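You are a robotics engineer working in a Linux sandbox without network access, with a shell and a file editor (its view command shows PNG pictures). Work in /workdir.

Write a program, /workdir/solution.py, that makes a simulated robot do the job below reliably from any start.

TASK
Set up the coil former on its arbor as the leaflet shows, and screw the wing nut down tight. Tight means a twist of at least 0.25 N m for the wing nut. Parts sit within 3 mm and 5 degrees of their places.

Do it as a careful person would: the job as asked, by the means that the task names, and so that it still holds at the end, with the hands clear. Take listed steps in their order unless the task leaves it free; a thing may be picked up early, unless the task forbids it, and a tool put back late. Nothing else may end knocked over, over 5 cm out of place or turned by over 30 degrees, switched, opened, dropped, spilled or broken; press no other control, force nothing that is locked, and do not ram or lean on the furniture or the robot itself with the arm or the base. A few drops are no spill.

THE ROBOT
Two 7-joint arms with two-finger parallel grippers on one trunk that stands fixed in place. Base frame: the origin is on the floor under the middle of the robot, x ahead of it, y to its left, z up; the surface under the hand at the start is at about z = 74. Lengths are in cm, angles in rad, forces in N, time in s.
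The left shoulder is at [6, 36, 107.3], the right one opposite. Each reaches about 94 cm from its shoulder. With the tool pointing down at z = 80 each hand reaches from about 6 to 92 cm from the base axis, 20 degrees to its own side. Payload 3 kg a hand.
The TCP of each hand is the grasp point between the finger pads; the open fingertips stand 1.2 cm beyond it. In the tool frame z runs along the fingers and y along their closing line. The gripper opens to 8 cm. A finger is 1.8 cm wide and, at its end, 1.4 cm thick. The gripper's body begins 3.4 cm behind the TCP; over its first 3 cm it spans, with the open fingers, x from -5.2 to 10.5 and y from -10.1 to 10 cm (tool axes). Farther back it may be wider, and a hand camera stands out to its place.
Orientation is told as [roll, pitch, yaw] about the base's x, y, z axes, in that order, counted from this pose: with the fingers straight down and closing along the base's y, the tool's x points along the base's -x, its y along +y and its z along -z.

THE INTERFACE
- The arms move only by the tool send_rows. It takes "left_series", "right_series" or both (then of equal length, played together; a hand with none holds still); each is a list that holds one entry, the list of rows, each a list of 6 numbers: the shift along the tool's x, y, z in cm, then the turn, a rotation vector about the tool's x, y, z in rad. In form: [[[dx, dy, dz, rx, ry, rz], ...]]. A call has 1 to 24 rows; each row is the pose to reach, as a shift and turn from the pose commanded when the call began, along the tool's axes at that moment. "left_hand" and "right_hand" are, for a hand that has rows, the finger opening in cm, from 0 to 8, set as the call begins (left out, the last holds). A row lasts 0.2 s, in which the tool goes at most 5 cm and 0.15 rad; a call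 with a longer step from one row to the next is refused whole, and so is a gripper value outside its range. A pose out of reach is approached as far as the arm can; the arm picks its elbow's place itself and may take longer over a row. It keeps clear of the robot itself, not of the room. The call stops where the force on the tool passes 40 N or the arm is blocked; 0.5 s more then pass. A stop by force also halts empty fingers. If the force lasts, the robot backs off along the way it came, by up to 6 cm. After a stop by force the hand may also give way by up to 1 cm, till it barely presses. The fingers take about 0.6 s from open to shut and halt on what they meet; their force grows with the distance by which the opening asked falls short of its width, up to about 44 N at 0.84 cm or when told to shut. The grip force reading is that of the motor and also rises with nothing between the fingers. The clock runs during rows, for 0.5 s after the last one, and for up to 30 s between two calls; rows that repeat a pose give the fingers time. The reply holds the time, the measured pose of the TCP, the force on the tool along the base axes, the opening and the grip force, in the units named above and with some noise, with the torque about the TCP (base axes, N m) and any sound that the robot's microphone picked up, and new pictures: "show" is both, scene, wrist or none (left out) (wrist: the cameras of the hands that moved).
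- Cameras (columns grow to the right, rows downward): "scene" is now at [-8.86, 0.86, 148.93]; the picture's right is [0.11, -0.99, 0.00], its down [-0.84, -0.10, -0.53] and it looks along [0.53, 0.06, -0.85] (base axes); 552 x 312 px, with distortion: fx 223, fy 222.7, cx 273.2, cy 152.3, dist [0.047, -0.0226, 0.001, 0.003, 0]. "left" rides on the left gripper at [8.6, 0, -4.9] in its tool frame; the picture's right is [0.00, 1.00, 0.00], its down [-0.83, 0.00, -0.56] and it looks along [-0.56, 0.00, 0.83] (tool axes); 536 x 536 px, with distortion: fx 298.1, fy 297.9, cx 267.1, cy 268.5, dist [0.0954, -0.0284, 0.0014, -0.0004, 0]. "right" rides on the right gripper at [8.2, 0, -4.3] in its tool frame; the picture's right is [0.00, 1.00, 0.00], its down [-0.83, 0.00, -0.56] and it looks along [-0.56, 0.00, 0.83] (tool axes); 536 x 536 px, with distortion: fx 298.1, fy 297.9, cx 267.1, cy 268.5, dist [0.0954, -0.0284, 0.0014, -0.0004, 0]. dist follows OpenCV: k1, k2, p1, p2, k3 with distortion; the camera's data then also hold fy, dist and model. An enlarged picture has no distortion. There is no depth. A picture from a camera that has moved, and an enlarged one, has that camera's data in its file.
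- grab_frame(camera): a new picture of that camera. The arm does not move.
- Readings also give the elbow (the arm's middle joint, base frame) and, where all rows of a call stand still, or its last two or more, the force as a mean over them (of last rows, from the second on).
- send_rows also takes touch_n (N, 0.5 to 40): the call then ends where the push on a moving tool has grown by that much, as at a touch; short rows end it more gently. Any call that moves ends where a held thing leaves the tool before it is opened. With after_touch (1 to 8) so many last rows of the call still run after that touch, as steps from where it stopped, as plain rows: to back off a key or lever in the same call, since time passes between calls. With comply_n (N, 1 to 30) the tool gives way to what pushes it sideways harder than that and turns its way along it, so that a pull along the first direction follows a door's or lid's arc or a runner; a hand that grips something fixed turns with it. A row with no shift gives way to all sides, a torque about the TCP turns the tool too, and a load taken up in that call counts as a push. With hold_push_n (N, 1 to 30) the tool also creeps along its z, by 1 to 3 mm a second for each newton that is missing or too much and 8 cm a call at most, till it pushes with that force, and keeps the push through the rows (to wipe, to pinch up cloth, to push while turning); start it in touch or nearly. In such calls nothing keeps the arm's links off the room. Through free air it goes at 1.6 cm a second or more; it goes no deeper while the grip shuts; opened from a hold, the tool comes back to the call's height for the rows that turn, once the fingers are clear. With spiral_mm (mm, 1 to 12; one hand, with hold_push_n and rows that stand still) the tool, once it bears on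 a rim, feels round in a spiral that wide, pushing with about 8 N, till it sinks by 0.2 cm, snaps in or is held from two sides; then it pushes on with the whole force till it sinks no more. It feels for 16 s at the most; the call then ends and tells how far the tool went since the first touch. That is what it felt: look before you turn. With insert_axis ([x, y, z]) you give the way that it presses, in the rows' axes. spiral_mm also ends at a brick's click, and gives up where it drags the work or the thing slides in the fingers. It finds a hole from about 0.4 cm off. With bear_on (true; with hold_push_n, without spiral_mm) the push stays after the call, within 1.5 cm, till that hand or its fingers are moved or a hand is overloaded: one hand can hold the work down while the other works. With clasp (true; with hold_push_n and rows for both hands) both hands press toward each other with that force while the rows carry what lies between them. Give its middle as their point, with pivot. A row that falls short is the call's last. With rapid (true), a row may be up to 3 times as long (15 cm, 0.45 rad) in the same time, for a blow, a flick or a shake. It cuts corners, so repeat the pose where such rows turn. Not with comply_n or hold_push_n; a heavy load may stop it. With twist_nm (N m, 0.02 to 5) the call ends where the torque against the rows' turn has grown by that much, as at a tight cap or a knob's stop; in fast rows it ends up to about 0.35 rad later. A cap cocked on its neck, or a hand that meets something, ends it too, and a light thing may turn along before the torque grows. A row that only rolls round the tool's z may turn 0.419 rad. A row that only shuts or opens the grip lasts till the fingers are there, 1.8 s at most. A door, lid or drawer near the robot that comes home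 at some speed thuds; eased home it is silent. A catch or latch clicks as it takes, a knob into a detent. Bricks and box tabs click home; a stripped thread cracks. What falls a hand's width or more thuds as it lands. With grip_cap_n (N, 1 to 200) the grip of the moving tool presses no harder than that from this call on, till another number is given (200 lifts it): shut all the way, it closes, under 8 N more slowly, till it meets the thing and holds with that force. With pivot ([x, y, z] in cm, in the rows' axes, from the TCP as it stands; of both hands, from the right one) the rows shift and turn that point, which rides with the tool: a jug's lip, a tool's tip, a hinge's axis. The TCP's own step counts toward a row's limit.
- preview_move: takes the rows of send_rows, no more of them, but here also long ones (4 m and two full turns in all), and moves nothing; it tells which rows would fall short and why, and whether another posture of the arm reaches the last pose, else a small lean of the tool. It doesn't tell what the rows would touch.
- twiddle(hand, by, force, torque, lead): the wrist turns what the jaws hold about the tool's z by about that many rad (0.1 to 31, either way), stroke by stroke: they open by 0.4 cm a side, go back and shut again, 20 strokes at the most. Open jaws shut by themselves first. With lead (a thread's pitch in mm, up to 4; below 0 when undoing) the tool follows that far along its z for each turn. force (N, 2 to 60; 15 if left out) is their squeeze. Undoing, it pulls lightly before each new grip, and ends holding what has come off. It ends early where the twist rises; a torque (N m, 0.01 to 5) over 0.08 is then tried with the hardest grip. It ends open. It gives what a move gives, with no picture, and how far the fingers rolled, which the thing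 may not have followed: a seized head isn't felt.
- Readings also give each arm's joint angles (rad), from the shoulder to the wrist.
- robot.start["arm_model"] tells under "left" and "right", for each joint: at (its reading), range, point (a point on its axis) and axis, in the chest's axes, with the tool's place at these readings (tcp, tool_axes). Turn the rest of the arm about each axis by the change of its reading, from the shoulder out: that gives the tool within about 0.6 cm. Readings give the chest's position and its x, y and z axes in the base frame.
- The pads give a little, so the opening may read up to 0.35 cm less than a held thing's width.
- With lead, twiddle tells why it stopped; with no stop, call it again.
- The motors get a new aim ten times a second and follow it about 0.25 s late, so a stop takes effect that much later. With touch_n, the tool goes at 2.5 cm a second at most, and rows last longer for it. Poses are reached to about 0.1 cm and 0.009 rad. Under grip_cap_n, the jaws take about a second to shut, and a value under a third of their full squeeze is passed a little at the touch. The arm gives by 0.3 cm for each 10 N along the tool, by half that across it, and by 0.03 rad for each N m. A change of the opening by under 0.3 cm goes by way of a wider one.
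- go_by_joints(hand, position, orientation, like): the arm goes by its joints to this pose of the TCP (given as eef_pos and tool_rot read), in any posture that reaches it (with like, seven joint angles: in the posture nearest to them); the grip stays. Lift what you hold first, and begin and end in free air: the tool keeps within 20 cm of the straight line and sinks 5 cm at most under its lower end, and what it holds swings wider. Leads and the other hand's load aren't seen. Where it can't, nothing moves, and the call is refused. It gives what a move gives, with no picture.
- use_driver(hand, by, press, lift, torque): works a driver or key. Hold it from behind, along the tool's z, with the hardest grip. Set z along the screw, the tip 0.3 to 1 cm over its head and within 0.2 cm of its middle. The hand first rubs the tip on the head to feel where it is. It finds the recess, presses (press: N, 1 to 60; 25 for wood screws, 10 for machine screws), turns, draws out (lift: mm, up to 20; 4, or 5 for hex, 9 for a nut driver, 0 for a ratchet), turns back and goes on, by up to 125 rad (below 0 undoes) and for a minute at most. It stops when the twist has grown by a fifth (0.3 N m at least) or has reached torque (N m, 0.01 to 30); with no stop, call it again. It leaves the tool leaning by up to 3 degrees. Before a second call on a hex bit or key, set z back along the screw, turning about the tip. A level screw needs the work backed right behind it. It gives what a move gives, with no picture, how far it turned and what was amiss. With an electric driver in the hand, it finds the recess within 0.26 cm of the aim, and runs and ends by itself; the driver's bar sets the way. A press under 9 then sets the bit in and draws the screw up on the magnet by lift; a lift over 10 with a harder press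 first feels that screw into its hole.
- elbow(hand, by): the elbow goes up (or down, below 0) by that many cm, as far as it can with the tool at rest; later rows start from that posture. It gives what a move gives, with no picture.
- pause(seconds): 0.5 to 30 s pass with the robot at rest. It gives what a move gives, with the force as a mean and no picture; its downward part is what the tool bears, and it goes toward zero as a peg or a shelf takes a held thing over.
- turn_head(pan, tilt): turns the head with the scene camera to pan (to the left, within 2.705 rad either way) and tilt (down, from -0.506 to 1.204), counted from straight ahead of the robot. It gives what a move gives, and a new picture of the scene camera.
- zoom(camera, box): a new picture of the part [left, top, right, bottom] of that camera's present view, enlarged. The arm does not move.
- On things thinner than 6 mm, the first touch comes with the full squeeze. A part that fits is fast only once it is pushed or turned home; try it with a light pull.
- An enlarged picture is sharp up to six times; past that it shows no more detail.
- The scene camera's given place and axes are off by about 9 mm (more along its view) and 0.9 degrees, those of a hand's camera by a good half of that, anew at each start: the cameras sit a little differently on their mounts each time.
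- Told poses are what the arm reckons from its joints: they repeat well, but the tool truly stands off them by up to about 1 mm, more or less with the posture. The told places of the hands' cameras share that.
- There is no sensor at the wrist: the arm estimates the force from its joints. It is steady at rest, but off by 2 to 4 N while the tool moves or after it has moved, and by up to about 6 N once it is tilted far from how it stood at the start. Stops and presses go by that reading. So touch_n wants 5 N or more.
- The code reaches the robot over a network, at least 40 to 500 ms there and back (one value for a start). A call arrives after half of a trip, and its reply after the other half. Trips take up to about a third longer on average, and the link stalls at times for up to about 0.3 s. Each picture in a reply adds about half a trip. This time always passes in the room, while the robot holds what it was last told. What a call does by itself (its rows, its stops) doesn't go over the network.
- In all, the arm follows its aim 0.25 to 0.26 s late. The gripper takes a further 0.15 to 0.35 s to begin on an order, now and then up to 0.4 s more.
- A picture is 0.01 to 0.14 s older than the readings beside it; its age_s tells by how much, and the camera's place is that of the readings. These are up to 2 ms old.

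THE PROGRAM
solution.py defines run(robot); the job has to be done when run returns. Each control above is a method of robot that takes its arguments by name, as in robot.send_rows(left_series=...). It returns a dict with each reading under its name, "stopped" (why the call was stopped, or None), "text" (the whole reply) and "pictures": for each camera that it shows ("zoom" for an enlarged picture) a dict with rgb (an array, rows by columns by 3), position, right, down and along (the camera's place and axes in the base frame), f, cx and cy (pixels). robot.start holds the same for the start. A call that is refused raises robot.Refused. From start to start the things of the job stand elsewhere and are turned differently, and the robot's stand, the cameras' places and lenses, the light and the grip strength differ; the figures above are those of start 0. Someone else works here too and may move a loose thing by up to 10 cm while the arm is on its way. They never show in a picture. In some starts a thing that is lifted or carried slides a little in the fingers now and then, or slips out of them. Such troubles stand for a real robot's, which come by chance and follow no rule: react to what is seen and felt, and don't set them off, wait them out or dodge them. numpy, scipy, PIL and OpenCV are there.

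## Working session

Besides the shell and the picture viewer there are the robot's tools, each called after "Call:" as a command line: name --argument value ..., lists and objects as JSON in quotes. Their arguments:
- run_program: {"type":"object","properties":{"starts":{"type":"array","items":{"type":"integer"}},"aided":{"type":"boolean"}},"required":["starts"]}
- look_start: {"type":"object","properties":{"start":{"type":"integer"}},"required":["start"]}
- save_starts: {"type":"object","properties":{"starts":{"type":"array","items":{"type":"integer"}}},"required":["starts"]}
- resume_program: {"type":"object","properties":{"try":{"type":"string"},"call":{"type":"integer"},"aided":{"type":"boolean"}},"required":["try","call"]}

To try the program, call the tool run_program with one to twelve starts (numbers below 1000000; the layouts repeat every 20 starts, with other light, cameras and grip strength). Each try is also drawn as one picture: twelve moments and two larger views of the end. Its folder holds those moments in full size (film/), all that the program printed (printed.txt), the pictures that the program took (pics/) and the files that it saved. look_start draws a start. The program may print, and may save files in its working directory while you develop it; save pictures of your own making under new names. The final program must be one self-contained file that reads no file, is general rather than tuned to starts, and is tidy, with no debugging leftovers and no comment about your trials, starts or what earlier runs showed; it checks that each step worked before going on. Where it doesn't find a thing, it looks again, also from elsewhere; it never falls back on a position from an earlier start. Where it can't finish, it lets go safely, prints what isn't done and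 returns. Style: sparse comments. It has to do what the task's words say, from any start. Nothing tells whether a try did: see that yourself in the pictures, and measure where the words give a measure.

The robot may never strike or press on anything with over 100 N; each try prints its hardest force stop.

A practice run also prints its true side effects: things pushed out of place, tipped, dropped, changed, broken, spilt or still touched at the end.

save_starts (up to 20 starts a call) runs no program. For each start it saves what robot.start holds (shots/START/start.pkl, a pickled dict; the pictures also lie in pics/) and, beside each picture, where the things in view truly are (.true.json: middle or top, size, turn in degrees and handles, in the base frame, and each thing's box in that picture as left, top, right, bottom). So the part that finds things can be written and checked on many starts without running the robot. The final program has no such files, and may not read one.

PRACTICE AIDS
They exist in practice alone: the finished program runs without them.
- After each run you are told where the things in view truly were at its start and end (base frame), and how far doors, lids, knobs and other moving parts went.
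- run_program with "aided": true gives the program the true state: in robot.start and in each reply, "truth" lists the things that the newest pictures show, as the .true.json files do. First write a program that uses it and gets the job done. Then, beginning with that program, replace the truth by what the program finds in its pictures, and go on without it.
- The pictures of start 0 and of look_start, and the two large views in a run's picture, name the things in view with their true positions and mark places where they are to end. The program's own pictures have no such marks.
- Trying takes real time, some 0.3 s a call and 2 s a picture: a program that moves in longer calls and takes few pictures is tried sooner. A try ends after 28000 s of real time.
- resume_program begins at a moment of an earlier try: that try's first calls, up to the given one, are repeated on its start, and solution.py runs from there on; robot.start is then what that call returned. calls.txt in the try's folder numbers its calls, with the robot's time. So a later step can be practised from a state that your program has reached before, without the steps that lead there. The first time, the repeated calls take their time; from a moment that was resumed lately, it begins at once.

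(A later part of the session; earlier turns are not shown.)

```bash
cd /workdir && cut -c1-230 runs/015_start4/trace.txt | sed -n '1,420p' | grep -v '^  #.* n[0-9]*  -> ' 
```

```text
build
recover
find_arbor
    f001_sighting_arbor sup 0.82 [45.937  4.348 74.859] yaw -1.566 moved [ 0.05 -0.08  0.86] [0.    0.004 0.005]
calibrate
    f002_sighting_arbor sup 0.81 [ 0.628 -0.14   0.833] yaw -0.000 tilt 0.002 moved [ 0.63 -0.14  0.83] [-0.002  0.    -0.   ]
    f003_sighting_arbor sup 0.78 [ 0.768 -0.119  0.806] yaw 0.000 tilt 0.002 moved [ 0.77 -0.12  0.81] [-0.     0.002  0.   ]
    f004_sighting_arbor sup 0.83 [ 0.154 -0.266  0.835] yaw -0.001 tilt 0.004 moved [ 0.15 -0.27  0.83] [-0.002  0.003 -0.001]
    f005_sighting_arbor sup 0.79 [ 0.158 -0.375  0.76 ] yaw 0.000 tilt 0.001 moved [ 0.16 -0.37  0.76] [0.    0.001 0.   ]
  calibrated [45.873  3.97  74.012] -1.5684 [-0.218 -0.138  0.809  0.002 -0.001  0.002] 0.78
calibrate
    f006_sighting_arbor sup 0.83 [-0.191 -0.081  0.328] yaw -0.008 tilt 0.008 moved [-0.19 -0.08  0.33] [-0.003  0.007 -0.008]
    f007_sighting_arbor sup 0.83 [-0.128 -0.171  0.305] yaw -0.011 tilt 0.005 moved [-0.13 -0.17  0.31] [-0.005  0.002 -0.011]
    f008_sighting_arbor sup 0.88 [ 0.291 -0.092  0.336] yaw -0.008 tilt 0.006 moved [ 0.29 -0.09  0.34] [-0.005 -0.004 -0.008]
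    f009_sighting_arbor sup 0.79 [0.267 0.002 0.291] yaw -0.011 tilt 0.002 moved [0.27 0.   0.29] [ 0.001 -0.002 -0.011]
  calibrated [45.925  3.928 73.962] -1.5721 [ 0.07  -0.108  0.359  0.002  0.007 -0.003] 0.78
take_stock
    f010_lying_cheek sup 0.72 [-22.599 -18.108   1.75 ] yaw 2.829 tilt 0.000 moved [-0.    0.01  0.01] [ 0. -0.  0.] err [-0.25  0.05  0.06] yaw 0.0 truetilt 0
    f011_lying_cheek sup 0.34 [-23.351 -18.445   0.039] yaw 2.827 tilt 0.000 moved [-0.02 -0.01  0.  ] [ 0.    -0.    -0.002] err [-0.59  0.8  -1.65] yaw -0.1 truetilt 0
    f012_lying_cheek sup 0.80 [-17.718  -1.131   1.753] yaw 2.897 tilt 0.000 moved [0.01 0.   0.02] [-0.    -0.    -0.036] err [-0.18  0.05  0.07] yaw -0.1 truetilt 0
    f013_lying_cheek sup 0.38 [-18.258  -0.952   0.04 ] yaw 2.914 tilt 0.000 moved [ 0.01 -0.04  0.  ] [-0.    -0.    -0.019] err [-0.    0.59 -1.65] yaw 0.9 truetilt 0
    f014_lying_cheek sup 0.78 [-20.159  -9.622   1.752] yaw 2.863 tilt 0.000 moved [0.02 0.01 0.01] [ 0.    -0.     0.035] err [-0.17  0.1   0.06] yaw -0.0 truetilt 0
    f015_lying_cheek sup 0.38 [-20.754  -9.633   0.039] yaw 2.848 tilt 0.000 moved [-0.01  0.02  0.  ] [ 0.    -0.     0.019] err [-0.18  0.69 -1.65] yaw -0.9 truetilt 0
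    f016_lying_large sup 0.84 [10.102 -8.02   0.044] yaw 1.990 tilt 0.000 moved [0.01 0.02 0.01] [ 0.     0.    -0.001] err [-0.11  0.04  0.01] yaw -0.1 truetilt 0
    f017_lying_small sup 0.86 [  0.442 -16.183   0.044] yaw -1.843 tilt 0.000 moved [-0.01 -0.01  0.01] [ 0.   -0.    0.04] err [-0.16  0.01  0.01] yaw 0.3 truetilt 0
    f018_lying_collar sup 0.79 [ -6.738 -13.746   0.041] yaw 1.572 tilt 0.000 moved [-0.01  0.02  0.  ] [0. 0. 0.] err [-0.21 -0.02  0.  ] yaw -29.0 truetilt 0
    f019_lying_wing sup 0.81 [ 23.66  -19.404   0.039] yaw 2.685 tilt 0.000 moved [-0.01 -0.01  0.  ] [ 0.     0.    -0.009] err [-0.11 -0.01  0.  ] yaw -0.2 truetilt 0
    f020_lying_wing sup 0.53 [ 23.661 -19.402   0.039] yaw 2.501 tilt 0.000 moved [-0.01 -0.01  0.  ] [0.    0.    0.032] err [-0.11 -0.01  0.  ] yaw -10.8 truetilt 0
make_way
next_step
pick cheek 
  #47 t63.9 r n12 {'right_hand': 6.800000000000001} -> [-17.76  -0.92  15.4 ] [-0.004, 0.002, 1.325] F[-0.2, 1.2, 0.2] Mz -0.1 w6.8 g0.0  
    f021_lying_cheek sup 0.81 [-17.562  -1.054   1.818] yaw 2.897 tilt 0.000 moved [-0.08  0.02  0.06] [ 0. -0. -0.] err [-0.11 -0.11  0.13] yaw -0.1 truetilt 0
  #51 t69.5 r n11 {'touch_n': 9} -> [-17.64  -0.98   2.6 ] [0.0, -0.005, 1.33] F[0.3, 1.4, 0.6] Mz -0.08 w6.8 g0.1  
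    f022_lying_cheek sup 0.85 [-17.55   -1.057   1.839] yaw 2.898 tilt 0.000 moved [-0.05 -0.    0.02] [ 0.    -0.     0.001] err [-0.11 -0.12  0.15] yaw -0.1 truetilt 0
  #53 t71.5 r n4 {'grip_cap_n': 200, 'right_hand': 0.0} -> [-17.64  -0.98   2.6 ] [0.0, -0.005, 1.33] F[0.5, 1.4, 0.3] Mz -0.04 w5.35 g29.1  
slip_on
bring_over  
in_hand
    f023_in_hand_cheek sup 0.85 [-0.068 -0.048 12.186] yaw -3.141 tilt 0.008 moved [-0.01 -0.01  0.02] [ 0.001  0.004 -0.004] err [-0.12 -0.1   0.1 ] yaw -0.0 truetilt 0
  #59 t78.4 r n2 {'touch_n': 15} -> [-0.13  0.04 12.44] [-0.002, -0.005, 1.574] F[0.2, 1.7, -0.5] Mz -0.09 w5.35 g28.7  
  #60 t82.3 r n17 {'touch_n': 18} -> [-0.05  0.11  7.9 ] [-0.002, -0.005, 1.574] F[-0.5, 0.6, -0.2] Mz 0.08 w5.35 g28.7  
release
  #61 t83.9 r n4 {'grip_cap_n': 200, 'right_hand': 6.55} -> [-0.05  0.11  7.9 ] [-0.002, -0.005, 1.574] F[-0.3, 0.8, 0.1] Mz 0.11 w6.55 g0.0  
check_step
on_arbor
  #63 t86.9 r n2 {'right_hand': 8.0} -> [-0.15  0.11 16.52] [-0.002, 0.003, 1.574] F[-1.2, 1.4, -0.2] Mz -0.07 w7.96 g0.0  
    f024_on_arbor_cheek sup 0.77 [-0.03  -0.017  4.384] yaw -3.141 tilt 0.002 moved [-0.01 -0.04  0.13] [ 0.002  0.001 -0.003] err [-0.09 -0.04  0.2 ] yaw -0.0 truetilt 0
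make_way
next_step
pick large block 
  #66 t91.0 r n10 {'right_hand': 5.199999999999999} -> [ 9.99 -7.88 15.41] [0.004, 0.0, 0.421] F[0.1, 1.6, 0.0] Mz -0.07 w5.14 g0.0  
    f025_lying_large sup 0.93 [10.163 -7.999  0.101] yaw 1.989 tilt 0.000 moved [-0.06  0.03  0.06] [ 0.    -0.    -0.001] err [-0.09 -0.03  0.06] yaw -0.1 truetilt 0
  #70 t96.7 r n12 {'touch_n': 9} -> [10.1  -7.81  1.84] [-0.004, 0.004, 0.421] F[-0.6, 1.5, 1.2] Mz -0.02 w5.14 g0.0  
    f026_lying_large sup 0.93 [10.176 -8.008  0.121] yaw 1.990 tilt 0.000 moved [-0.05  0.01  0.02] [0. 0. 0.] err [-0.1  -0.04  0.08] yaw -0.1 truetilt 0
  #72 t98.7 r n4 {'grip_cap_n': 200, 'right_hand': 0.0} -> [10.11 -7.81  1.83] [-0.004, 0.004, 0.421] F[-0.9, 1.6, 0.9] Mz -0.06 w3.76 g29.2  
slip_on
bring_over  
in_hand
    f027_in_hand_large sup 0.93 [ 0.103  0.02  12.165] yaw -3.140 tilt 0.007 moved [-0.1  -0.    0.06] [ 0.003 -0.002 -0.001] err [-0.05 -0.08  0.13] yaw 0.0 truetilt 0
  #78 t106.6 r n2 {'touch_n': 15} -> [-0.22  0.04 13.51] [-0.007, -0.002, 1.573] F[0.6, 1.3, 0.9] Mz -0.01 w3.76 g29.2  
  #79 t111.2 r n20 {'touch_n': 18} -> [-0.15  0.06  7.84] [-0.007, -0.002, 1.573] F[1.0, 0.9, -0.6] Mz -0.04 w3.76 g28.7  
release
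  #80 t112.7 r n4 {'grip_cap_n': 200, 'right_hand': 4.96} -> [-0.21  0.07  7.86] [-0.007, 0.003, 1.572] F[0.8, 0.9, -0.2] Mz 0.03 w4.96 g0.0  
check_step
on_arbor
  #82 t115.2 r n2 {'right_hand': 8.0} -> [-0.18  0.07 16.48] [0.002, 0.004, 1.572] F[-0.2, 1.5, -2.1] Mz 0.04 w8.0 g0.0  
    f028_on_arbor_large sup 0.85 [-0.046 -0.042  4.86 ] yaw -3.141 tilt 0.001 moved [ 0.   -0.01  0.11] [-0.001  0.001 -0.003] err [-0.12 -0.03  0.12] yaw -0.1 truetilt 0
make_way
next_step
pick cheek 
  #85 t118.6 r n7 {'right_hand': 6.800000000000001} -> [-20.21  -9.59  15.51] [0.0, -0.005, 1.293] F[-0.2, 0.6, -0.7] Mz -0.01 w6.8 g0.1  
    f029_lying_cheek sup 0.80 [-20.026  -9.507   1.813] yaw 2.862 tilt 0.000 moved [-0.04 -0.01  0.06] [ 0.    -0.    -0.002] err [-0.06 -0.03  0.13] yaw -0.1 truetilt 0
  #89 t124.3 r n12 {'touch_n': 9} -> [-20.13  -9.46   2.54] [-0.001, 0.003, 1.285] F[0.2, 1.3, 0.1] Mz -0.01 w6.8 g0.1  
    f030_lying_cheek sup 0.85 [-19.997  -9.533   1.848] yaw 2.863 tilt 0.000 moved [-0.08 -0.01  0.03] [ 0.    -0.     0.001] err [-0.08 -0.06  0.16] yaw -0.1 truetilt 0
  #91 t126.7 r n4 {'grip_cap_n': 200, 'right_hand': 0.0} -> [-20.13  -9.45   2.56] [-0.003, 0.003, 1.285] F[-0.1, 1.0, -0.1] Mz -0.04 w5.35 g29.2  
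slip_on
bring_over  
in_hand
    f031_in_hand_cheek sup 0.86 [-0.043 -0.043 12.076] yaw -3.131 tilt 0.010 moved [-0.04 -0.03  0.02] [ 0.006 -0.003  0.004] err [-0.12 -0.13  0.09] yaw 0.5 truetilt 1
  #97 t133.9 r n2 {'touch_n': 15} -> [-0.15  0.05 12.48] [-0.005, 0.007, 1.576] F[0.9, 2.0, -1.0] Mz -0.07 w5.35 g28.3  
  #98 t137.8 r n17 {'touch_n': 18} -> [-0.12  0.1   7.82] [-0.005, 0.007, 1.576] F[-0.9, 1.0, -0.3] Mz -0.17 w5.35 g28.7  
release
  #99 t139.6 r n4 {'grip_cap_n': 200, 'right_hand': 6.55} -> [-0.11  0.11  7.82] [-0.005, 0.007, 1.569] F[-1.0, 1.4, 0.1] Mz -0.06 w6.55 g0.1  
check_step
on_arbor
  #101 t142.6 r n2 {'right_hand': 8.0} -> [-0.15  0.06 16.47] [-0.005, -0.002, 1.58] F[-0.4, 1.6, -0.3] Mz -0.12 w7.96 g0.0  
    f032_on_arbor_cheek sup 0.79 [-0.015 -0.022  6.448] yaw -3.138 tilt 0.002 moved [-0.03 -0.03  0.1 ] [ 0.002 -0.001 -0.   ] err [-0.1  -0.06  0.16] yaw 0.1 truetilt 0
make_way
next_step
pick small block 
  #104 t146.5 r n11 {'right_hand': 4.199999999999999} -> [  0.27 -15.99  15.51] [0.002, -0.005, 2.866] F[1.1, 0.7, -0.5] Mz 0.02 w4.16 g0.2  
    f033_lying_small sup 0.93 [  0.496 -16.095   0.099] yaw -1.844 tilt 0.000 moved [-0.05 -0.02  0.06] [ 0. -0. -0.] err [-0.07 -0.05  0.06] yaw 0.3 truetilt 0
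  #108 t152.2 r n12 {'touch_n': 9} -> [  0.36 -16.05   1.7 ] [-0.005, 0.0, 2.873] F[0.5, 1.0, 0.7] Mz 0.01 w4.16 g0.0  
    f034_lying_small sup 0.93 [  0.535 -16.06    0.133] yaw -1.844 tilt 0.000 moved [-0.04 -0.02  0.03] [-0. -0. -0.] err [-0.04 -0.09  0.1 ] yaw 0.3 truetilt 0
  #110 t154.2 r n4 {'grip_cap_n': 200, 'right_hand': 0.0} -> [  0.36 -16.04   1.7 ] [-0.005, 0.0, 2.873] F[0.3, 0.8, 0.5] Mz 0.01 w2.75 g28.8  
slip_on
bring_over  
in_hand
    f035_in_hand_small sup 0.93 [ 0.055 -0.074 12.042] yaw -3.140 tilt 0.005 moved [-0.03  0.03 -0.13] [0.001 0.004 0.006] err [-0.04 -0.13  0.1 ] yaw -0.0 truetilt 0
  #116 t162.1 r n2 {'touch_n': 15} -> [-0.19 -0.   13.39] [-0.005, -0.005, 1.567] F[0.4, 1.6, -0.4] Mz 0.0 w2.75 g28.1  
  #117 t166.3 r n18 {'touch_n': 18} -> [-0.15  0.06  8.64] [-0.005, -0.005, 1.566] F[3.6, -2.4, 3.5] Mz 0.03 w2.75 g28.8  
release
  #118 t168.3 r n4 {'grip_cap_n': 200, 'right_hand': 3.95} -> [-0.14  0.06  8.64] [-0.005, -0.005, 1.567] F[0.2, 1.4, 1.3] Mz 0.13 w3.95 g0.1  
check_step
on_arbor
  #120 t171.3 r n2 {'right_hand': 8.0} -> [-0.13  0.04 16.44] [0.002, 0.004, 1.577] F[0.0, 0.9, -1.2] Mz -0.15 w7.96 g0.0  
    f036_on_arbor_small sup 0.90 [-0.018 -0.048  6.965] yaw -3.139 tilt 0.002 moved [-0.02 -0.    0.11] [-0.002 -0.002 -0.001] err [-0.12 -0.06  0.13] yaw 0.0 truetilt 0
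make_way
next_step
pick cheek 
  #123 t174.7 r n9 {'right_hand': 6.800000000000001} -> [-22.73 -17.95  15.47] [-0.007, 0.0, 1.255] F[0.1, -0.1, -0.2] Mz -0.09 w6.85 g0.0  
    f037_lying_cheek sup 0.82 [-22.454 -18.005   1.789] yaw 2.827 tilt 0.000 moved [-0.05 -0.01  0.04] [ 0.    -0.    -0.002] err [-0.15 -0.09  0.1 ] yaw -0.1 truetilt 0
  #127 t180.3 r n11 {'touch_n': 9} -> [-22.56 -17.86   2.59] [0.005, -0.004, 1.255] F[0.3, 1.6, 0.4] Mz -0.01 w6.85 g0.1  
    f038_lying_cheek sup 0.85 [-22.455 -17.964   1.826] yaw 2.828 tilt 0.000 moved [-0.07  0.01  0.04] [ 0.    -0.     0.001] err [-0.11 -0.09  0.14] yaw -0.1 truetilt 0
  #129 t182.3 r n4 {'grip_cap_n': 200, 'right_hand': 0.0} -> [-22.56 -17.86   2.59] [0.005, -0.004, 1.255] F[0.2, 1.3, 0.5] Mz -0.08 w5.35 g28.9  
slip_on
bring_over  
in_hand
    f039_in_hand_cheek sup 0.22 [-0.104 -0.155 12.099] yaw -3.120 tilt 0.015 moved [ 0.05  0.06 -0.09] [0.001 0.014 0.018] err [-0.23  0.04  5.81] yaw 1.1 truetilt 0
    f040_in_hand_cheek sup 0.12 [ 0.425  0.736 11.85 ] yaw -3.083 tilt 0.009 moved [-0.48 -0.83 -0.33] [-0.012  0.006  0.055] err [ 0.66 -0.5   5.56] yaw 3.3 truetilt 0
    f041_in_hand_cheek sup 0.16 [-0.429  0.742 12.279] yaw -3.076 tilt 0.047 moved [ 0.37 -0.83  0.1 ] [-0.016  0.046  0.062] err [0.66 0.37 5.99] yaw 3.7 truetilt 0
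    f042_in_hand_cheek sup 0.17 [-0.644  0.319 12.77 ] yaw -3.119 tilt 0.115 moved [ 0.59 -0.41  0.59] [-0.009 -0.115  0.019] err [0.24 0.54 6.48] yaw 1.2 truetilt 0
    f043_in_hand_cheek sup 0.33 [-1.069 -0.415 12.55 ] yaw 3.055 tilt 0.290 moved [1.02 0.32 0.36] [-0.002  0.29  -0.089] err [-0.48  1.07  6.25] yaw -5.0 truetilt 0
    f044_in_hand_cheek sup 0.28 [-0.594  0.119 12.545] yaw 3.124 tilt 0.265 moved [ 0.54 -0.21  0.36] [ 0.001 -0.265 -0.019] err [0.05 0.46 6.25] yaw -1.1 truetilt 0
Trouble: the cheek does not sit in the fingers as it should
recover
  #135 t191.2 r n4 {'grip_cap_n': 200, 'right_hand': 0.0} -> [-0.14  0.02 12.93] [0.005, 0.0, 1.573] F[0.0, 1.9, 0.5] Mz -0.03 w0.0 g22.9  
check_step
on_arbor
  #137 t193.3 r n2 {'right_hand': 8.0} -> [-0.13  0.03 16.44] [-0.003, -0.002, 1.573] F[-0.1, 1.5, -1.2] Mz 0.01 w7.98 g0.1  
    f045_on_arbor_cheek sup 0.27 [-0.037 -0.053  8.281] yaw -3.129 tilt 0.012 moved [-0.    0.   -0.17] [ 0.004 -0.011  0.009] err [-0.13 -0.04  1.99] yaw 0.6 truetilt 0
    f046_on_arbor_cheek sup 0.23 [-0.033 -0.046  8.783] yaw -3.132 tilt 0.018 moved [-0.01 -0.01 -0.17] [ 0.008 -0.017  0.006] err [-0.12 -0.04  2.5 ] yaw 0.5 truetilt 0
    f047_on_arbor_cheek sup 0.21 [-0.043 -0.045  9.453] yaw -3.126 tilt 0.002 moved [ 0.   -0.01  0.  ] [-0.001  0.002  0.012] err [-0.12 -0.03  3.16] yaw 0.8 truetilt 0
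    f048_on_arbor_cheek sup 0.20 [-0.043 -0.042  9.942] yaw -3.137 tilt 0.006 moved [ 0.   -0.01 -0.01] [ 0.004 -0.004  0.001] err [-0.12 -0.03  3.65] yaw 0.2 truetilt 0
    f049_on_arbor_cheek sup 0.20 [-0.031 -0.041 10.362] yaw -3.138 tilt 0.020 moved [-0.01 -0.01 -0.09] [ 0.   -0.02 -0.  ] err [-0.12 -0.05  4.07] yaw 0.1 truetilt 0
    f050_on_arbor_cheek sup 0.21 [-0.048 -0.05  10.95 ] yaw -3.140 tilt 0.016 moved [ 0.01 -0.   -0.  ] [ 0.012  0.01  -0.002] err [-0.12 -0.02  4.66] yaw 0.0 truetilt 0
    f051_on_arbor_cheek sup 0.19 [-0.033 -0.061  8.819] yaw -3.019 tilt 0.013 moved [-0.01  0.01 -0.13] [ 0.008 -0.011 -0.001] err [-0.13 -0.04  2.53] yaw 7.0 truetilt 0
    f052_on_arbor_cheek sup 0.19 [-0.038 -0.042  8.938] yaw -2.887 tilt 0.020 moved [-0.01 -0.01 -0.01] [ 0.016 -0.013  0.011] err [-0.11 -0.04  2.65] yaw 14.5 truetilt 0
    f053_on_arbor_cheek sup 0.16 [-0.039 -0.048  8.91 ] yaw -2.785 tilt 0.020 moved [-0.   -0.   -0.04] [ 0.008 -0.018 -0.007] err [-0.12 -0.04  2.62] yaw 20.3 truetilt 0
    f054_on_arbor_cheek sup 0.19 [-0.051 -0.045  8.981] yaw -2.655 tilt 0.020 moved [ 0.   -0.01  0.03] [0.018 0.007 0.003] err [-0.12 -0.02  2.69] yaw 27.8 truetilt 0
    f055_on_arbor_cheek sup 0.20 [-0.051 -0.042  9.035] yaw -2.549 tilt 0.008 moved [ 0.   -0.01  0.08] [ 0.005  0.007 -0.011] err [-0.12 -0.02  2.75] yaw 33.9 truetilt 0
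    f056_on_arbor_cheek sup 0.15 [-0.043 -0.066  8.992] yaw -2.411 tilt 0.009 moved [0.01 0.01 0.04] [ 0.009 -0.     0.007] err [-0.14 -0.03  2.7 ] yaw 41.8 truetilt 0
    f057_on_arbor_cheek sup 0.15 [-0.04  -0.037  9.063] yaw -2.314 tilt 0.020 moved [-0.01 -0.01  0.11] [-0.016  0.012 -0.016] err [-0.12 -0.03  2.77] yaw 47.3 truetilt 0
    f058_on_arbor_cheek sup 0.11 [-0.047 -0.039  9.069] yaw -2.176 tilt 0.008 moved [-0.01 -0.01  0.12] [-0.002  0.008  0.002] err [-0.12 -0.02  2.78] yaw 55.2 truetilt 0
    f059_on_arbor_cheek sup 0.15 [-0.046 -0.044  9.048] yaw -2.056 tilt 0.006 moved [-0.01 -0.01  0.1 ] [0.005 0.003 0.002] err [-0.12 -0.02  2.76] yaw 62.1 truetilt 0
    f060_on_arbor_cheek sup 0.15 [-0.045 -0.037  9.025] yaw -1.944 tilt 0.012 moved [-0.01 -0.01  0.07] [ 0.01   0.006 -0.006] err [-0.11 -0.02  2.74] yaw 68.6 truetilt 0
    f061_on_arbor_cheek sup 0.14 [-0.043 -0.048  9.078] yaw -1.840 tilt 0.009 moved [-0.   -0.    0.13] [-0.007 -0.005 -0.022] err [-0.12 -0.03  2.79] yaw 74.5 truetilt 0
    f062_on_arbor_cheek sup 0.11 [-0.04  -0.046  9.036] yaw -1.699 tilt 0.010 moved [-0.01  0.    0.09] [-0.01  -0.001 -0.001] err [-0.12 -0.03  2.75] yaw 82.6 truetilt 0
< truncated lines 150-220 >
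...up 0.15 [-0.046 -0.043  8.745] yaw -3.138 tilt 0.020 moved [ 0.   -0.01 -0.21] [0.003 0.02  0.   ] err [13.88 -6.92  8.71] yaw 63.1 truetilt 0
    f105_on_arbor_collar sup 0.15 [-0.046 -0.043  8.745] yaw -3.138 tilt 0.020 moved [ 0.   -0.01 -0.21] [0.003 0.02  0.   ] err [13.88 -6.92  8.71] yaw 63.1 truetilt 0
    f106_on_arbor_collar sup 0.15 [-0.046 -0.043  8.745] yaw -3.138 tilt 0.020 moved [ 0.   -0.01 -0.21] [0.003 0.02  0.   ] err [13.88 -6.92  8.71] yaw 63.1 truetilt 0
    f107_on_arbor_collar sup 0.15 [-0.046 -0.043  8.745] yaw -3.138 tilt 0.020 moved [ 0.   -0.01 -0.21] [0.003 0.02  0.   ] err [13.88 -6.92  8.71] yaw 63.1 truetilt 0
    f108_on_arbor_collar sup 0.15 [-0.046 -0.043  8.745] yaw -3.138 tilt 0.020 moved [ 0.   -0.01 -0.21] [0.003 0.02  0.   ] err [13.88 -6.92  8.71] yaw 63.1 truetilt 0
    f109_on_arbor_collar sup 0.15 [-0.046 -0.043  8.745] yaw -3.138 tilt 0.020 moved [ 0.   -0.01 -0.21] [0.003 0.02  0.   ] err [13.88 -6.92  8.71] yaw 63.1 truetilt 0
    f110_on_arbor_collar sup 0.15 [-0.046 -0.043  8.745] yaw -3.138 tilt 0.020 moved [ 0.   -0.01 -0.21] [0.003 0.02  0.   ] err [13.88 -6.92  8.71] yaw 63.1 truetilt 0
    f111_on_arbor_collar sup 0.15 [-0.046 -0.043  8.745] yaw -3.138 tilt 0.020 moved [ 0.   -0.01 -0.21] [0.003 0.02  0.   ] err [13.88 -6.92  8.71] yaw 63.1 truetilt 0
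    f112_on_arbor_collar sup 0.15 [-0.046 -0.043  8.745] yaw -3.138 tilt 0.020 moved [ 0.   -0.01 -0.21] [0.003 0.02  0.   ] err [13.88 -6.92  8.71] yaw 63.1 truetilt 0
    f113_on_arbor_collar sup 0.15 [-0.046 -0.043  8.745] yaw -3.138 tilt 0.020 moved [ 0.   -0.01 -0.21] [0.003 0.02  0.   ] err [13.88 -6.92  8.71] yaw 63.1 truetilt 0
    f114_on_arbor_collar sup 0.15 [-0.046 -0.043  8.745] yaw -3.138 tilt 0.020 moved [ 0.   -0.01 -0.21] [0.003 0.02  0.   ] err [13.88 -6.92  8.71] yaw 63.1 truetilt 0
    f115_on_arbor_collar sup 0.15 [-0.046 -0.043  8.745] yaw -3.138 tilt 0.020 moved [ 0.   -0.01 -0.21] [0.003 0.02  0.   ] err [13.88 -6.92  8.71] yaw 63.1 truetilt 0
    f116_on_arbor_collar sup 0.15 [-0.046 -0.043  8.745] yaw -3.138 tilt 0.020 moved [ 0.   -0.01 -0.21] [0.003 0.02  0.   ] err [13.88 -6.92  8.71] yaw 63.1 truetilt 0
take_stock
    f117_lying_collar sup 0.78 [ -7.01  -14.049   0.041] yaw 1.572 tilt 0.000 moved [0.   0.02 0.  ] [0. 0. 0.] err [-0.12  0.06  0.  ] yaw -27.0 truetilt 0
    f118_lying_wing sup 0.79 [ 23.638 -19.366   0.039] yaw 2.684 tilt 0.000 moved [0.01 0.01 0.  ] [ 0.    -0.    -0.011] err [-0.07  0.02  0.  ] yaw -0.3 truetilt 0
    f119_lying_wing sup 0.54 [ 23.641 -19.367   0.039] yaw 2.502 tilt 0.000 moved [0.01 0.01 0.  ] [-0.    -0.     0.033] err [-0.07  0.01  0.  ] yaw -10.7 truetilt 0
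make_way
next_step
pick collar 
  #181 t257.7 r n9 {'right_hand': 5.199999999999999} -> [ -7.04 -13.94  15.48] [-0.002, -0.003, 0.787] F[1.0, 1.4, 0.0] Mz 0.03 w5.21 g0.1  
    f120_lying_collar sup 0.91 [ -6.927 -13.986   0.093] yaw 1.572 tilt 0.000 moved [-0.   -0.02  0.05] [0. 0. 0.] err [-0.05 -0.03  0.06] yaw -27.0 truetilt 0
  #185 t263.4 r n12 {'touch_n': 9} -> [ -7.03 -13.86   1.41] [0.004, 0.005, 0.787] F[0.6, 0.7, 0.1] Mz -0.01 w5.21 g0.1  
    f121_lying_collar sup 0.94 [ -6.901 -14.01    0.137] yaw 1.572 tilt 0.000 moved [-0.05 -0.05  0.04] [0. 0. 0.] err [-0.08 -0.05  0.1 ] yaw -27.0 truetilt 0
  #187 t265.3 r n4 {'grip_cap_n': 200, 'right_hand': 0.0} -> [ -7.02 -13.86   1.4 ] [0.004, 0.005, 0.78] F[0.8, 0.8, 0.3] Mz -0.02 w3.74 g28.9  
slip_on
bring_over  
in_hand
    f122_in_hand_collar sup 0.88 [-0.072 -0.11  12.135] yaw -3.132 tilt 0.006 moved [0.   0.01 0.01] [-0.003 -0.006  0.   ] err [-0.09 -0.1   0.1 ] yaw 17.5 truetilt 0
  #193 t272.7 r n2 {'touch_n': 15} -> [-0.12  0.03 13.  ] [0.002, 0.0, 1.57] F[-0.2, 1.0, -0.4] Mz 0.13 w3.74 g28.8  
  #195 t276.4 r n11 {'touch_n': 18} -> [-0.1   0.1  10.31] [0.004, 0.0, 1.57] F[-0.5, 1.4, -0.1] Mz -0.03 w3.74 g28.9  
release
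  #196 t278.1 r n4 {'grip_cap_n': 200, 'right_hand': 4.94} -> [-0.09  0.1  10.31] [0.002, 0.0, 1.57] F[-0.1, 1.1, 0.6] Mz 0.02 w4.94 g0.1  
check_step
on_arbor
  #198 t280.4 r n2 {'right_hand': 8.0} -> [-0.11 -0.   16.56] [0.002, 0.0, 1.57] F[0.1, 0.6, -1.5] Mz -0.02 w8.0 g0.1  
    f123_on_arbor_collar sup 0.91 [ 0.006 -0.012  8.98 ] yaw -3.138 tilt 0.006 moved [-0.05 -0.04  0.03] [ 0.002 -0.006  0.   ] err [-0.09 -0.08  0.14] yaw 18.1 truetilt 0
make_way
next_step
pick wing nut 
  #203 t291.0 l n20 {'left_hand': 3.4} -> [ 23.62 -19.28  15.43] [-0.002, 0.0, -2.032] F[-0.5, 1.0, 1.1] Mz 0.03 w3.4 g0.0  
    f124_lying_wing sup 0.86 [ 23.712 -19.428   0.053] yaw 2.686 tilt 0.000 moved [ 0.02 -0.02  0.01] [-0.     0.     0.002] err [-0.13 -0.06  0.01] yaw -0.2 truetilt 0
  #207 t296.7 l n12 {'touch_n': 9} -> [ 23.67 -19.4    1.38] [0.0, -0.002, -2.023] F[-1.1, -0.3, 1.1] Mz 0.17 w3.4 g0.0  
    f125_lying_wing sup 0.86 [ 23.663 -19.391   0.089] yaw 2.681 tilt 0.000 moved [0.06 0.01 0.04] [-0.     0.    -0.005] err [-0.1  -0.01  0.05] yaw -0.5 truetilt 0
  #209 t298.6 l n4 {'grip_cap_n': 200, 'left_hand': 0.0} -> [ 23.67 -19.41   1.38] [0.0, -0.002, -2.031] F[-0.9, -0.7, 0.9] Mz 0.15 w1.91 g28.8  
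screw_down
bring_over 
Trouble: the left hand did not get to its place (stopped in row 2 (left hand): the held thing left the tool; the commanded pose is now the measured one)
recover
  #213 t304.0 l n4 {'grip_cap_n': 200, 'left_hand': 0.0} -> [ 22.99 -18.87  15.44] [0.002, 0.0, -2.014] F[0.4, -0.6, -0.7] Mz 0.1 w0.0 g21.5  ['heard: thud, thud']
check_step
on_arbor
  #216 t314.5 r n16 {'right_hand': 8.0} -> [-0.17 -0.06 16.27] [0.0, 0.002, 1.574] F[-0.3, 0.3, -0.7] Mz -0.06 w8.0 g0.0  
    f126_on_arbor_wing sup 0.27 [-0.045 -0.027  9.838] yaw -3.117 tilt 0.029 moved [ 0.   -0.02 -0.11] [0.022 0.019 0.02 ] err [-21.38 151.8   84.  ] yaw 15.3 truetilt 90
    f127_on_arbor_wing sup 0.26 [-0.042 -0.031 10.348] yaw -3.139 tilt 0.012 moved [-0.   -0.02 -0.1 ] [ 0.012  0.001 -0.001] err [-21.39 151.77  84.51] yaw 14.1 truetilt 90
    f128_on_arbor_wing sup 0.24 [-0.044 -0.033 11.045] yaw 3.139 tilt 0.018 moved [ 0.   -0.02  0.09] [ 0.017  0.002 -0.006] err [-21.39 151.77  85.21] yaw 13.8 truetilt 90
    f129_on_arbor_wing sup 0.26 [-0.047 -0.063  9.076] yaw -3.026 tilt 0.031 moved [0.01 0.01 0.13] [-0.008  0.03  -0.008] err [-21.45 151.81  83.24] yaw 20.5 truetilt 90
    f130_on_arbor_wing sup 0.26 [-0.048 -0.052  9.079] yaw -2.924 tilt 0.023 moved [ 0.01 -0.    0.13] [ 0.012  0.019 -0.027] err [-21.42 151.8   83.24] yaw 26.4 truetilt 90
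    f131_on_arbor_wing sup 0.23 [-0.049 -0.063  9.085] yaw -2.784 tilt 0.020 moved [0.01 0.01 0.13] [-0.     0.02  -0.006] err [-21.45 151.8   83.25] yaw 34.4 truetilt 90
    f132_on_arbor_wing sup 0.21 [-0.05  -0.063  9.086] yaw -2.681 tilt 0.021 moved [0.01 0.01 0.14] [-0.002  0.021 -0.024] err [-21.45 151.8   83.25] yaw 40.3 truetilt 90
    f133_on_arbor_wing sup 0.18 [-0.039 -0.046  8.825] yaw -2.528 tilt 0.010 moved [-0.01 -0.   -0.13] [ 0.01 -0.    0.01] err [-21.41 151.77  82.99] yaw 49.1 truetilt 90
    f134_on_arbor_wing sup 0.22 [-0.04  -0.039  8.819] yaw -2.427 tilt 0.006 moved [-0.01 -0.01 -0.13] [ 0.005 -0.003 -0.009] err [-21.41 151.77  82.98] yaw 54.8 truetilt 90
    f135_on_arbor_wing sup 0.17 [-0.04  -0.068  8.845] yaw -2.296 tilt 0.015 moved [ 0.01  0.01 -0.11] [-0.01   0.012  0.002] err [-21.46 151.77  83.01] yaw 62.4 truetilt 90
    f136_on_arbor_wing sup 0.22 [-0.036 -0.04   8.841] yaw -2.094 tilt 0.013 moved [-0.01 -0.   -0.11] [ 0.001 -0.013  0.084] err [-21.4  151.76  83.  ] yaw 73.9 truetilt 90
    f137_on_arbor_wing sup 0.19 [-0.042 -0.039  8.834] yaw -2.051 tilt 0.009 moved [-0.01 -0.01 -0.12] [ 0.007 -0.006  0.007] err [-21.4  151.77  83.  ] yaw 76.4 truetilt 90
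    f138_on_arbor_wing sup 0.16 [-0.037 -0.042  8.832] yaw -1.924 tilt 0.013 moved [-0.01  0.   -0.12] [ 0.005 -0.013  0.014] err [-21.4  151.76  82.99] yaw 83.7 truetilt 90
    f139_on_arbor_wing sup 0.18 [-0.042 -0.044  8.817] yaw -1.838 tilt 0.005 moved [-0.01 -0.   -0.13] [ 0.005 -0.001 -0.02 ] err [-21.42 151.78  82.98] yaw 88.6 truetilt 90
    f140_on_arbor_wing sup 0.16 [-0.043 -0.075  8.834] yaw -1.723 tilt 0.017 moved [ 0.02  0.   -0.12] [-0.002  0.017 -0.025] err [-21.47 151.77  83.  ] yaw -84.8 truetilt 90
    f141_on_arbor_wing sup 0.14 [-0.04  -0.076  8.863] yaw -1.644 tilt 0.012 moved [ 0.02  0.   -0.09] [-0.005  0.011 -0.066] err [-21.46 151.76  83.02] yaw -80.3 truetilt 90
    f142_on_arbor_wing sup 0.16 [-0.04  -0.041  8.842] yaw -1.424 tilt 0.008 moved [-0.01  0.   -0.11] [-0.007 -0.005  0.034] err [-21.41 151.76  83.  ] yaw -67.7 truetilt 90
    f143_on_arbor_wing sup 0.17 [-0.045 -0.028  8.811] yaw -1.278 tilt 0.021 moved [-0.02  0.   -0.14] [ 0.    -0.021  0.06 ] err [-21.38 151.78  82.97] yaw -59.3 truetilt 90
    f144_on_arbor_wing sup 0.18 [-0.044 -0.044  8.817] yaw -1.202 tilt 0.016 moved [-0.01  0.   -0.13] [ 0.001 -0.016  0.016] err [-21.4  151.78  82.98] yaw -54.9 truetilt 90
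    f145_on_arbor_wing sup 0.22 [-0.036 -0.045  8.829] yaw -1.142 tilt 0.007 moved [-0.    0.01 -0.12] [-0.006  0.003 -0.044] err [-21.42 151.76  82.99] yaw -51.5 truetilt 90
    f146_on_arbor_wing sup 0.21 [-0.038 -0.047  8.82 ] yaw -1.043 tilt 0.010 moved [-0.    0.01 -0.13] [-0.005 -0.008 -0.065] err [-21.41 151.77  82.98] yaw -45.9 truetilt 90
    f147_on_arbor_wing sup 0.19 [-0.04  -0.059  8.827] yaw -0.880 tilt 0.005 moved [ 0.01 -0.   -0.12] [ 0.005 -0.002 -0.022] err [-21.44 151.77  82.99] yaw -36.5 truetilt 90
    f148_on_arbor_wing sup 0.21 [-0.042 -0.047  8.816] yaw -0.727 tilt 0.006 moved [-0.    0.   -0.13] [-0.003 -0.005  0.011] err [-21.41 151.77  82.98] yaw -27.7 truetilt 90
    f149_on_arbor_wing sup 0.23 [-0.041 -0.043  8.807] yaw -0.599 tilt 0.008 moved [-0.    0.01 -0.14] [-0.004 -0.007  0.018] err [-21.41 151.77  82.97] yaw -20.4 truetilt 90
    f150_on_arbor_wing sup 0.22 [-0.039 -0.044  8.809] yaw -0.508 tilt 0.002 moved [-0.    0.01 -0.14] [-0.002  0.    -0.01 ] err [-21.42 151.76  82.97] yaw -15.2 truetilt 90
    f151_on_arbor_wing sup 0.15 [-0.042 -0.061  8.965] yaw -0.373 tilt 0.012 moved [ 0.   -0.01  0.01] [ 0.012 -0.003  0.005] err [-21.45 151.78  83.13] yaw -7.4 truetilt 90
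    f152_on_arbor_wing sup 0.26 [-0.049 -0.043  9.093] yaw -0.231 tilt 0.022 moved [-0.01  0.01  0.14] [ 0.005 -0.022  0.027] err [-21.42 151.8   83.25] yaw 0.7 truetilt 90
    f153_on_arbor_wing sup 0.25 [-0.046 -0.063  9.089] yaw -0.092 tilt 0.029 moved [-0.   -0.01  0.14] [ 0.023 -0.018  0.046] err [-21.46 151.8   83.25] yaw 8.7 truetilt 90
take_stock
    f154_lying_wing sup 0.17 [-5.649 -1.605  0.038] yaw 2.924 tilt 0.000 moved [ 0.07 -0.09  0.  ] [-0.    -0.     0.006] err [-22.97 157.38  74.2 ] yaw 1.5 truetilt 90
    f155_lying_wing sup 0.13 [-5.255 -2.141  0.038] yaw -3.101 tilt 0.000 moved [-0.02 -0.02 -0.  ] [0.    0.    0.039] err [-23.51 156.99  74.2 ] yaw 16.3 truetilt 90
    f156_lying_wing sup 0.22 [-12.924   0.36    0.038] yaw 1.814 tilt 0.000 moved [-0.06  0.06  0.  ] [-0.    -0.     0.017] err [-21.   164.65  74.2 ] yaw -62.1 truetilt 90
    f157_lying_wing sup 0.21 [-12.921   0.348   0.038] yaw 2.051 tilt 0.000 moved [0.03 0.03 0.  ] [-0.   -0.    0.03] err [-21.01 164.65  74.2 ] yaw -48.6 truetilt 90
    f158_lying_wing sup 0.17 [-26.561 -19.911   0.038] yaw -2.473 tilt 0.000 moved [-0.05 -0.02 -0.  ] [ 0.     0.    -0.006] err [-41.25 178.31  74.2 ] yaw 52.2 truetilt 90
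    f159_lying_wing sup 0.22 [-26.606 -19.937   0.038] yaw -2.611 tilt 0.000 moved [ 0.01 -0.02  0.  ] [0.    0.    0.081] err [-41.28 178.36  74.2 ] yaw 44.3 truetilt 90
    f160_lying_wing sup 0.17 [4.717 2.318 0.038] yaw 2.323 tilt 0.000 moved [0.2  0.12 0.  ] [-0.     0.     0.078] err [-19.06 147.01  74.2 ] yaw -33.0 truetilt 90
    f161_lying_wing sup 0.23 [5.545 2.374 0.038] yaw 2.015 tilt 0.000 moved [0.01 0.02 0.  ] [ 0.    -0.    -0.006] err [-19.01 146.18  74.2 ] yaw -50.6 truetilt 90
    f162_lying_wing sup 0.20 [-12.536   0.206   0.038] yaw 2.456 tilt 0.000 moved [0.06 0.06 0.  ] [ 0.    -0.    -0.014] err [-21.15 164.26  74.2 ] yaw -25.4 truetilt 90
    f163_lying_wing sup 0.23 [-12.51    0.182   0.038] yaw 2.274 tilt 0.000 moved [0.02 0.01 0.  ] [ 0.    -0.     0.028] err [-21.18 164.24  74.2 ] yaw -35.8 truetilt 90
    f164_lying_wing sup 0.36 [-5.24  -1.705  0.038] yaw 2.713 tilt 0.000 moved [ 0.03 -0.03  0.  ] [0.    0.    0.019] err [-23.07 156.97  74.2 ] yaw -10.6 truetilt 90
    f165_lying_wing sup 0.37 [-4.512 -1.468  0.038] yaw 2.943 tilt 0.000 moved [ 0.17 -0.1   0.  ] [0.    0.    0.025] err [-22.84 156.24  74.2 ] yaw 2.6 truetilt 90
    f166_lying_wing sup 0.24 [ 4.618 -1.694  0.038] yaw -2.627 tilt 0.000 moved [-0.01 -0.18  0.  ] [-0.     0.     0.065] err [-23.07 147.11  74.2 ] yaw 43.4 truetilt 90
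    f167_lying_wing sup 0.09 [ 4.761 -1.482  0.038] yaw -2.943 tilt 0.000 moved [-0.3   0.16  0.  ] [-0.    -0.    -0.027] err [-22.86 146.97  74.2 ] yaw 25.3 truetilt 90
    f168_lying_wing sup 0.00 [3.465 3.183 0.038] yaw 1.572 tilt 0.000 moved [0. 0. 0.] [0. 0. 0.] err [-18.2  148.26  74.2 ] yaw -76.0 truetilt 90
    f169_lying_wing sup 0.00 [3.465 3.183 0.038] yaw 1.797 tilt 0.000 moved [0. 0. 0.] [0. 0. 0.] err [-18.2  148.26  74.2 ] yaw -63.1 truetilt 90
    f170_lying_wing sup 0.19 [-26.734 -20.065   0.038] yaw -2.239 tilt 0.000 moved [ 0.02 -0.01 -0.  ] [-0.    -0.     0.003] err [-41.4  178.49  74.2 ] yaw 65.6 truetilt 90
    f171_lying_wing sup 0.17 [-26.832 -20.114   0.038] yaw -2.043 tilt 0.000 moved [ 0.02 -0.02 -0.  ] [ 0.    -0.    -0.024] err [-41.45 178.59  74.2 ] yaw 76.9 truetilt 90
    f172_lying_wing sup 0.19 [-13.171   0.824   0.038] yaw -2.030 tilt 0.000 moved [-0.01 -0.02 -0.  ] [-0.    -0.    -0.012] err [-20.53 164.9   74.2 ] yaw 77.6 truetilt 90
    f173_lying_wing sup 0.22 [-14.14    0.748   0.038] yaw 1.586 tilt 0.000 moved [-0.01  0.03  0.  ] [-0.     0.     0.014] err [-20.61 165.87  74.2 ] yaw -75.2 truetilt 90
    f174_lying_wing sup 0.20 [-26.618 -19.717   0.038] yaw -2.652 tilt 0.000 moved [-0.01 -0.02  0.  ] [-0.    -0.     0.039] err [-41.06 178.37  74.2 ] yaw 42.0 truetilt 90
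    f175_lying_wing sup 0.17 [-26.581 -19.722   0.038] yaw -2.434 tilt 0.000 moved [-0.06 -0.02  0.  ] [0.    0.    0.033] err [-41.06 178.33  74.2 ] yaw 54.5 truetilt 90
    f176_lying_wing sup 0.23 [-19.031 -21.82    0.038] yaw -2.483 tilt 0.000 moved [ 0.04 -0.07  0.  ] [ 0.     0.    -0.016] err [-43.17 170.79  74.2 ] yaw 51.7 truetilt 90
    f177_lying_wing sup 0.22 [-19.197 -21.841   0.038] yaw -2.690 tilt 0.000 moved [-0.03  0.    0.  ] [0.    0.    0.002] err [-43.19 170.95  74.2 ] yaw 39.8 truetilt 90
    f178_lying_wing sup 0.22 [-12.842   0.191   0.038] yaw 1.837 tilt 0.000 moved [ 0.03  0.03 -0.  ] [0.   0.   0.04] err [-21.17 164.57  74.2 ] yaw -60.8 truetilt 90
    f179_lying_wing sup 0.19 [-12.817   0.179   0.038] yaw 2.033 tilt 0.000 moved [-0.03  0.03 -0.  ] [0.    0.    0.012] err [-21.18 164.54  74.2 ] yaw -49.6 truetilt 90
Trouble: not all parts were found
cpu 36.979653483
```

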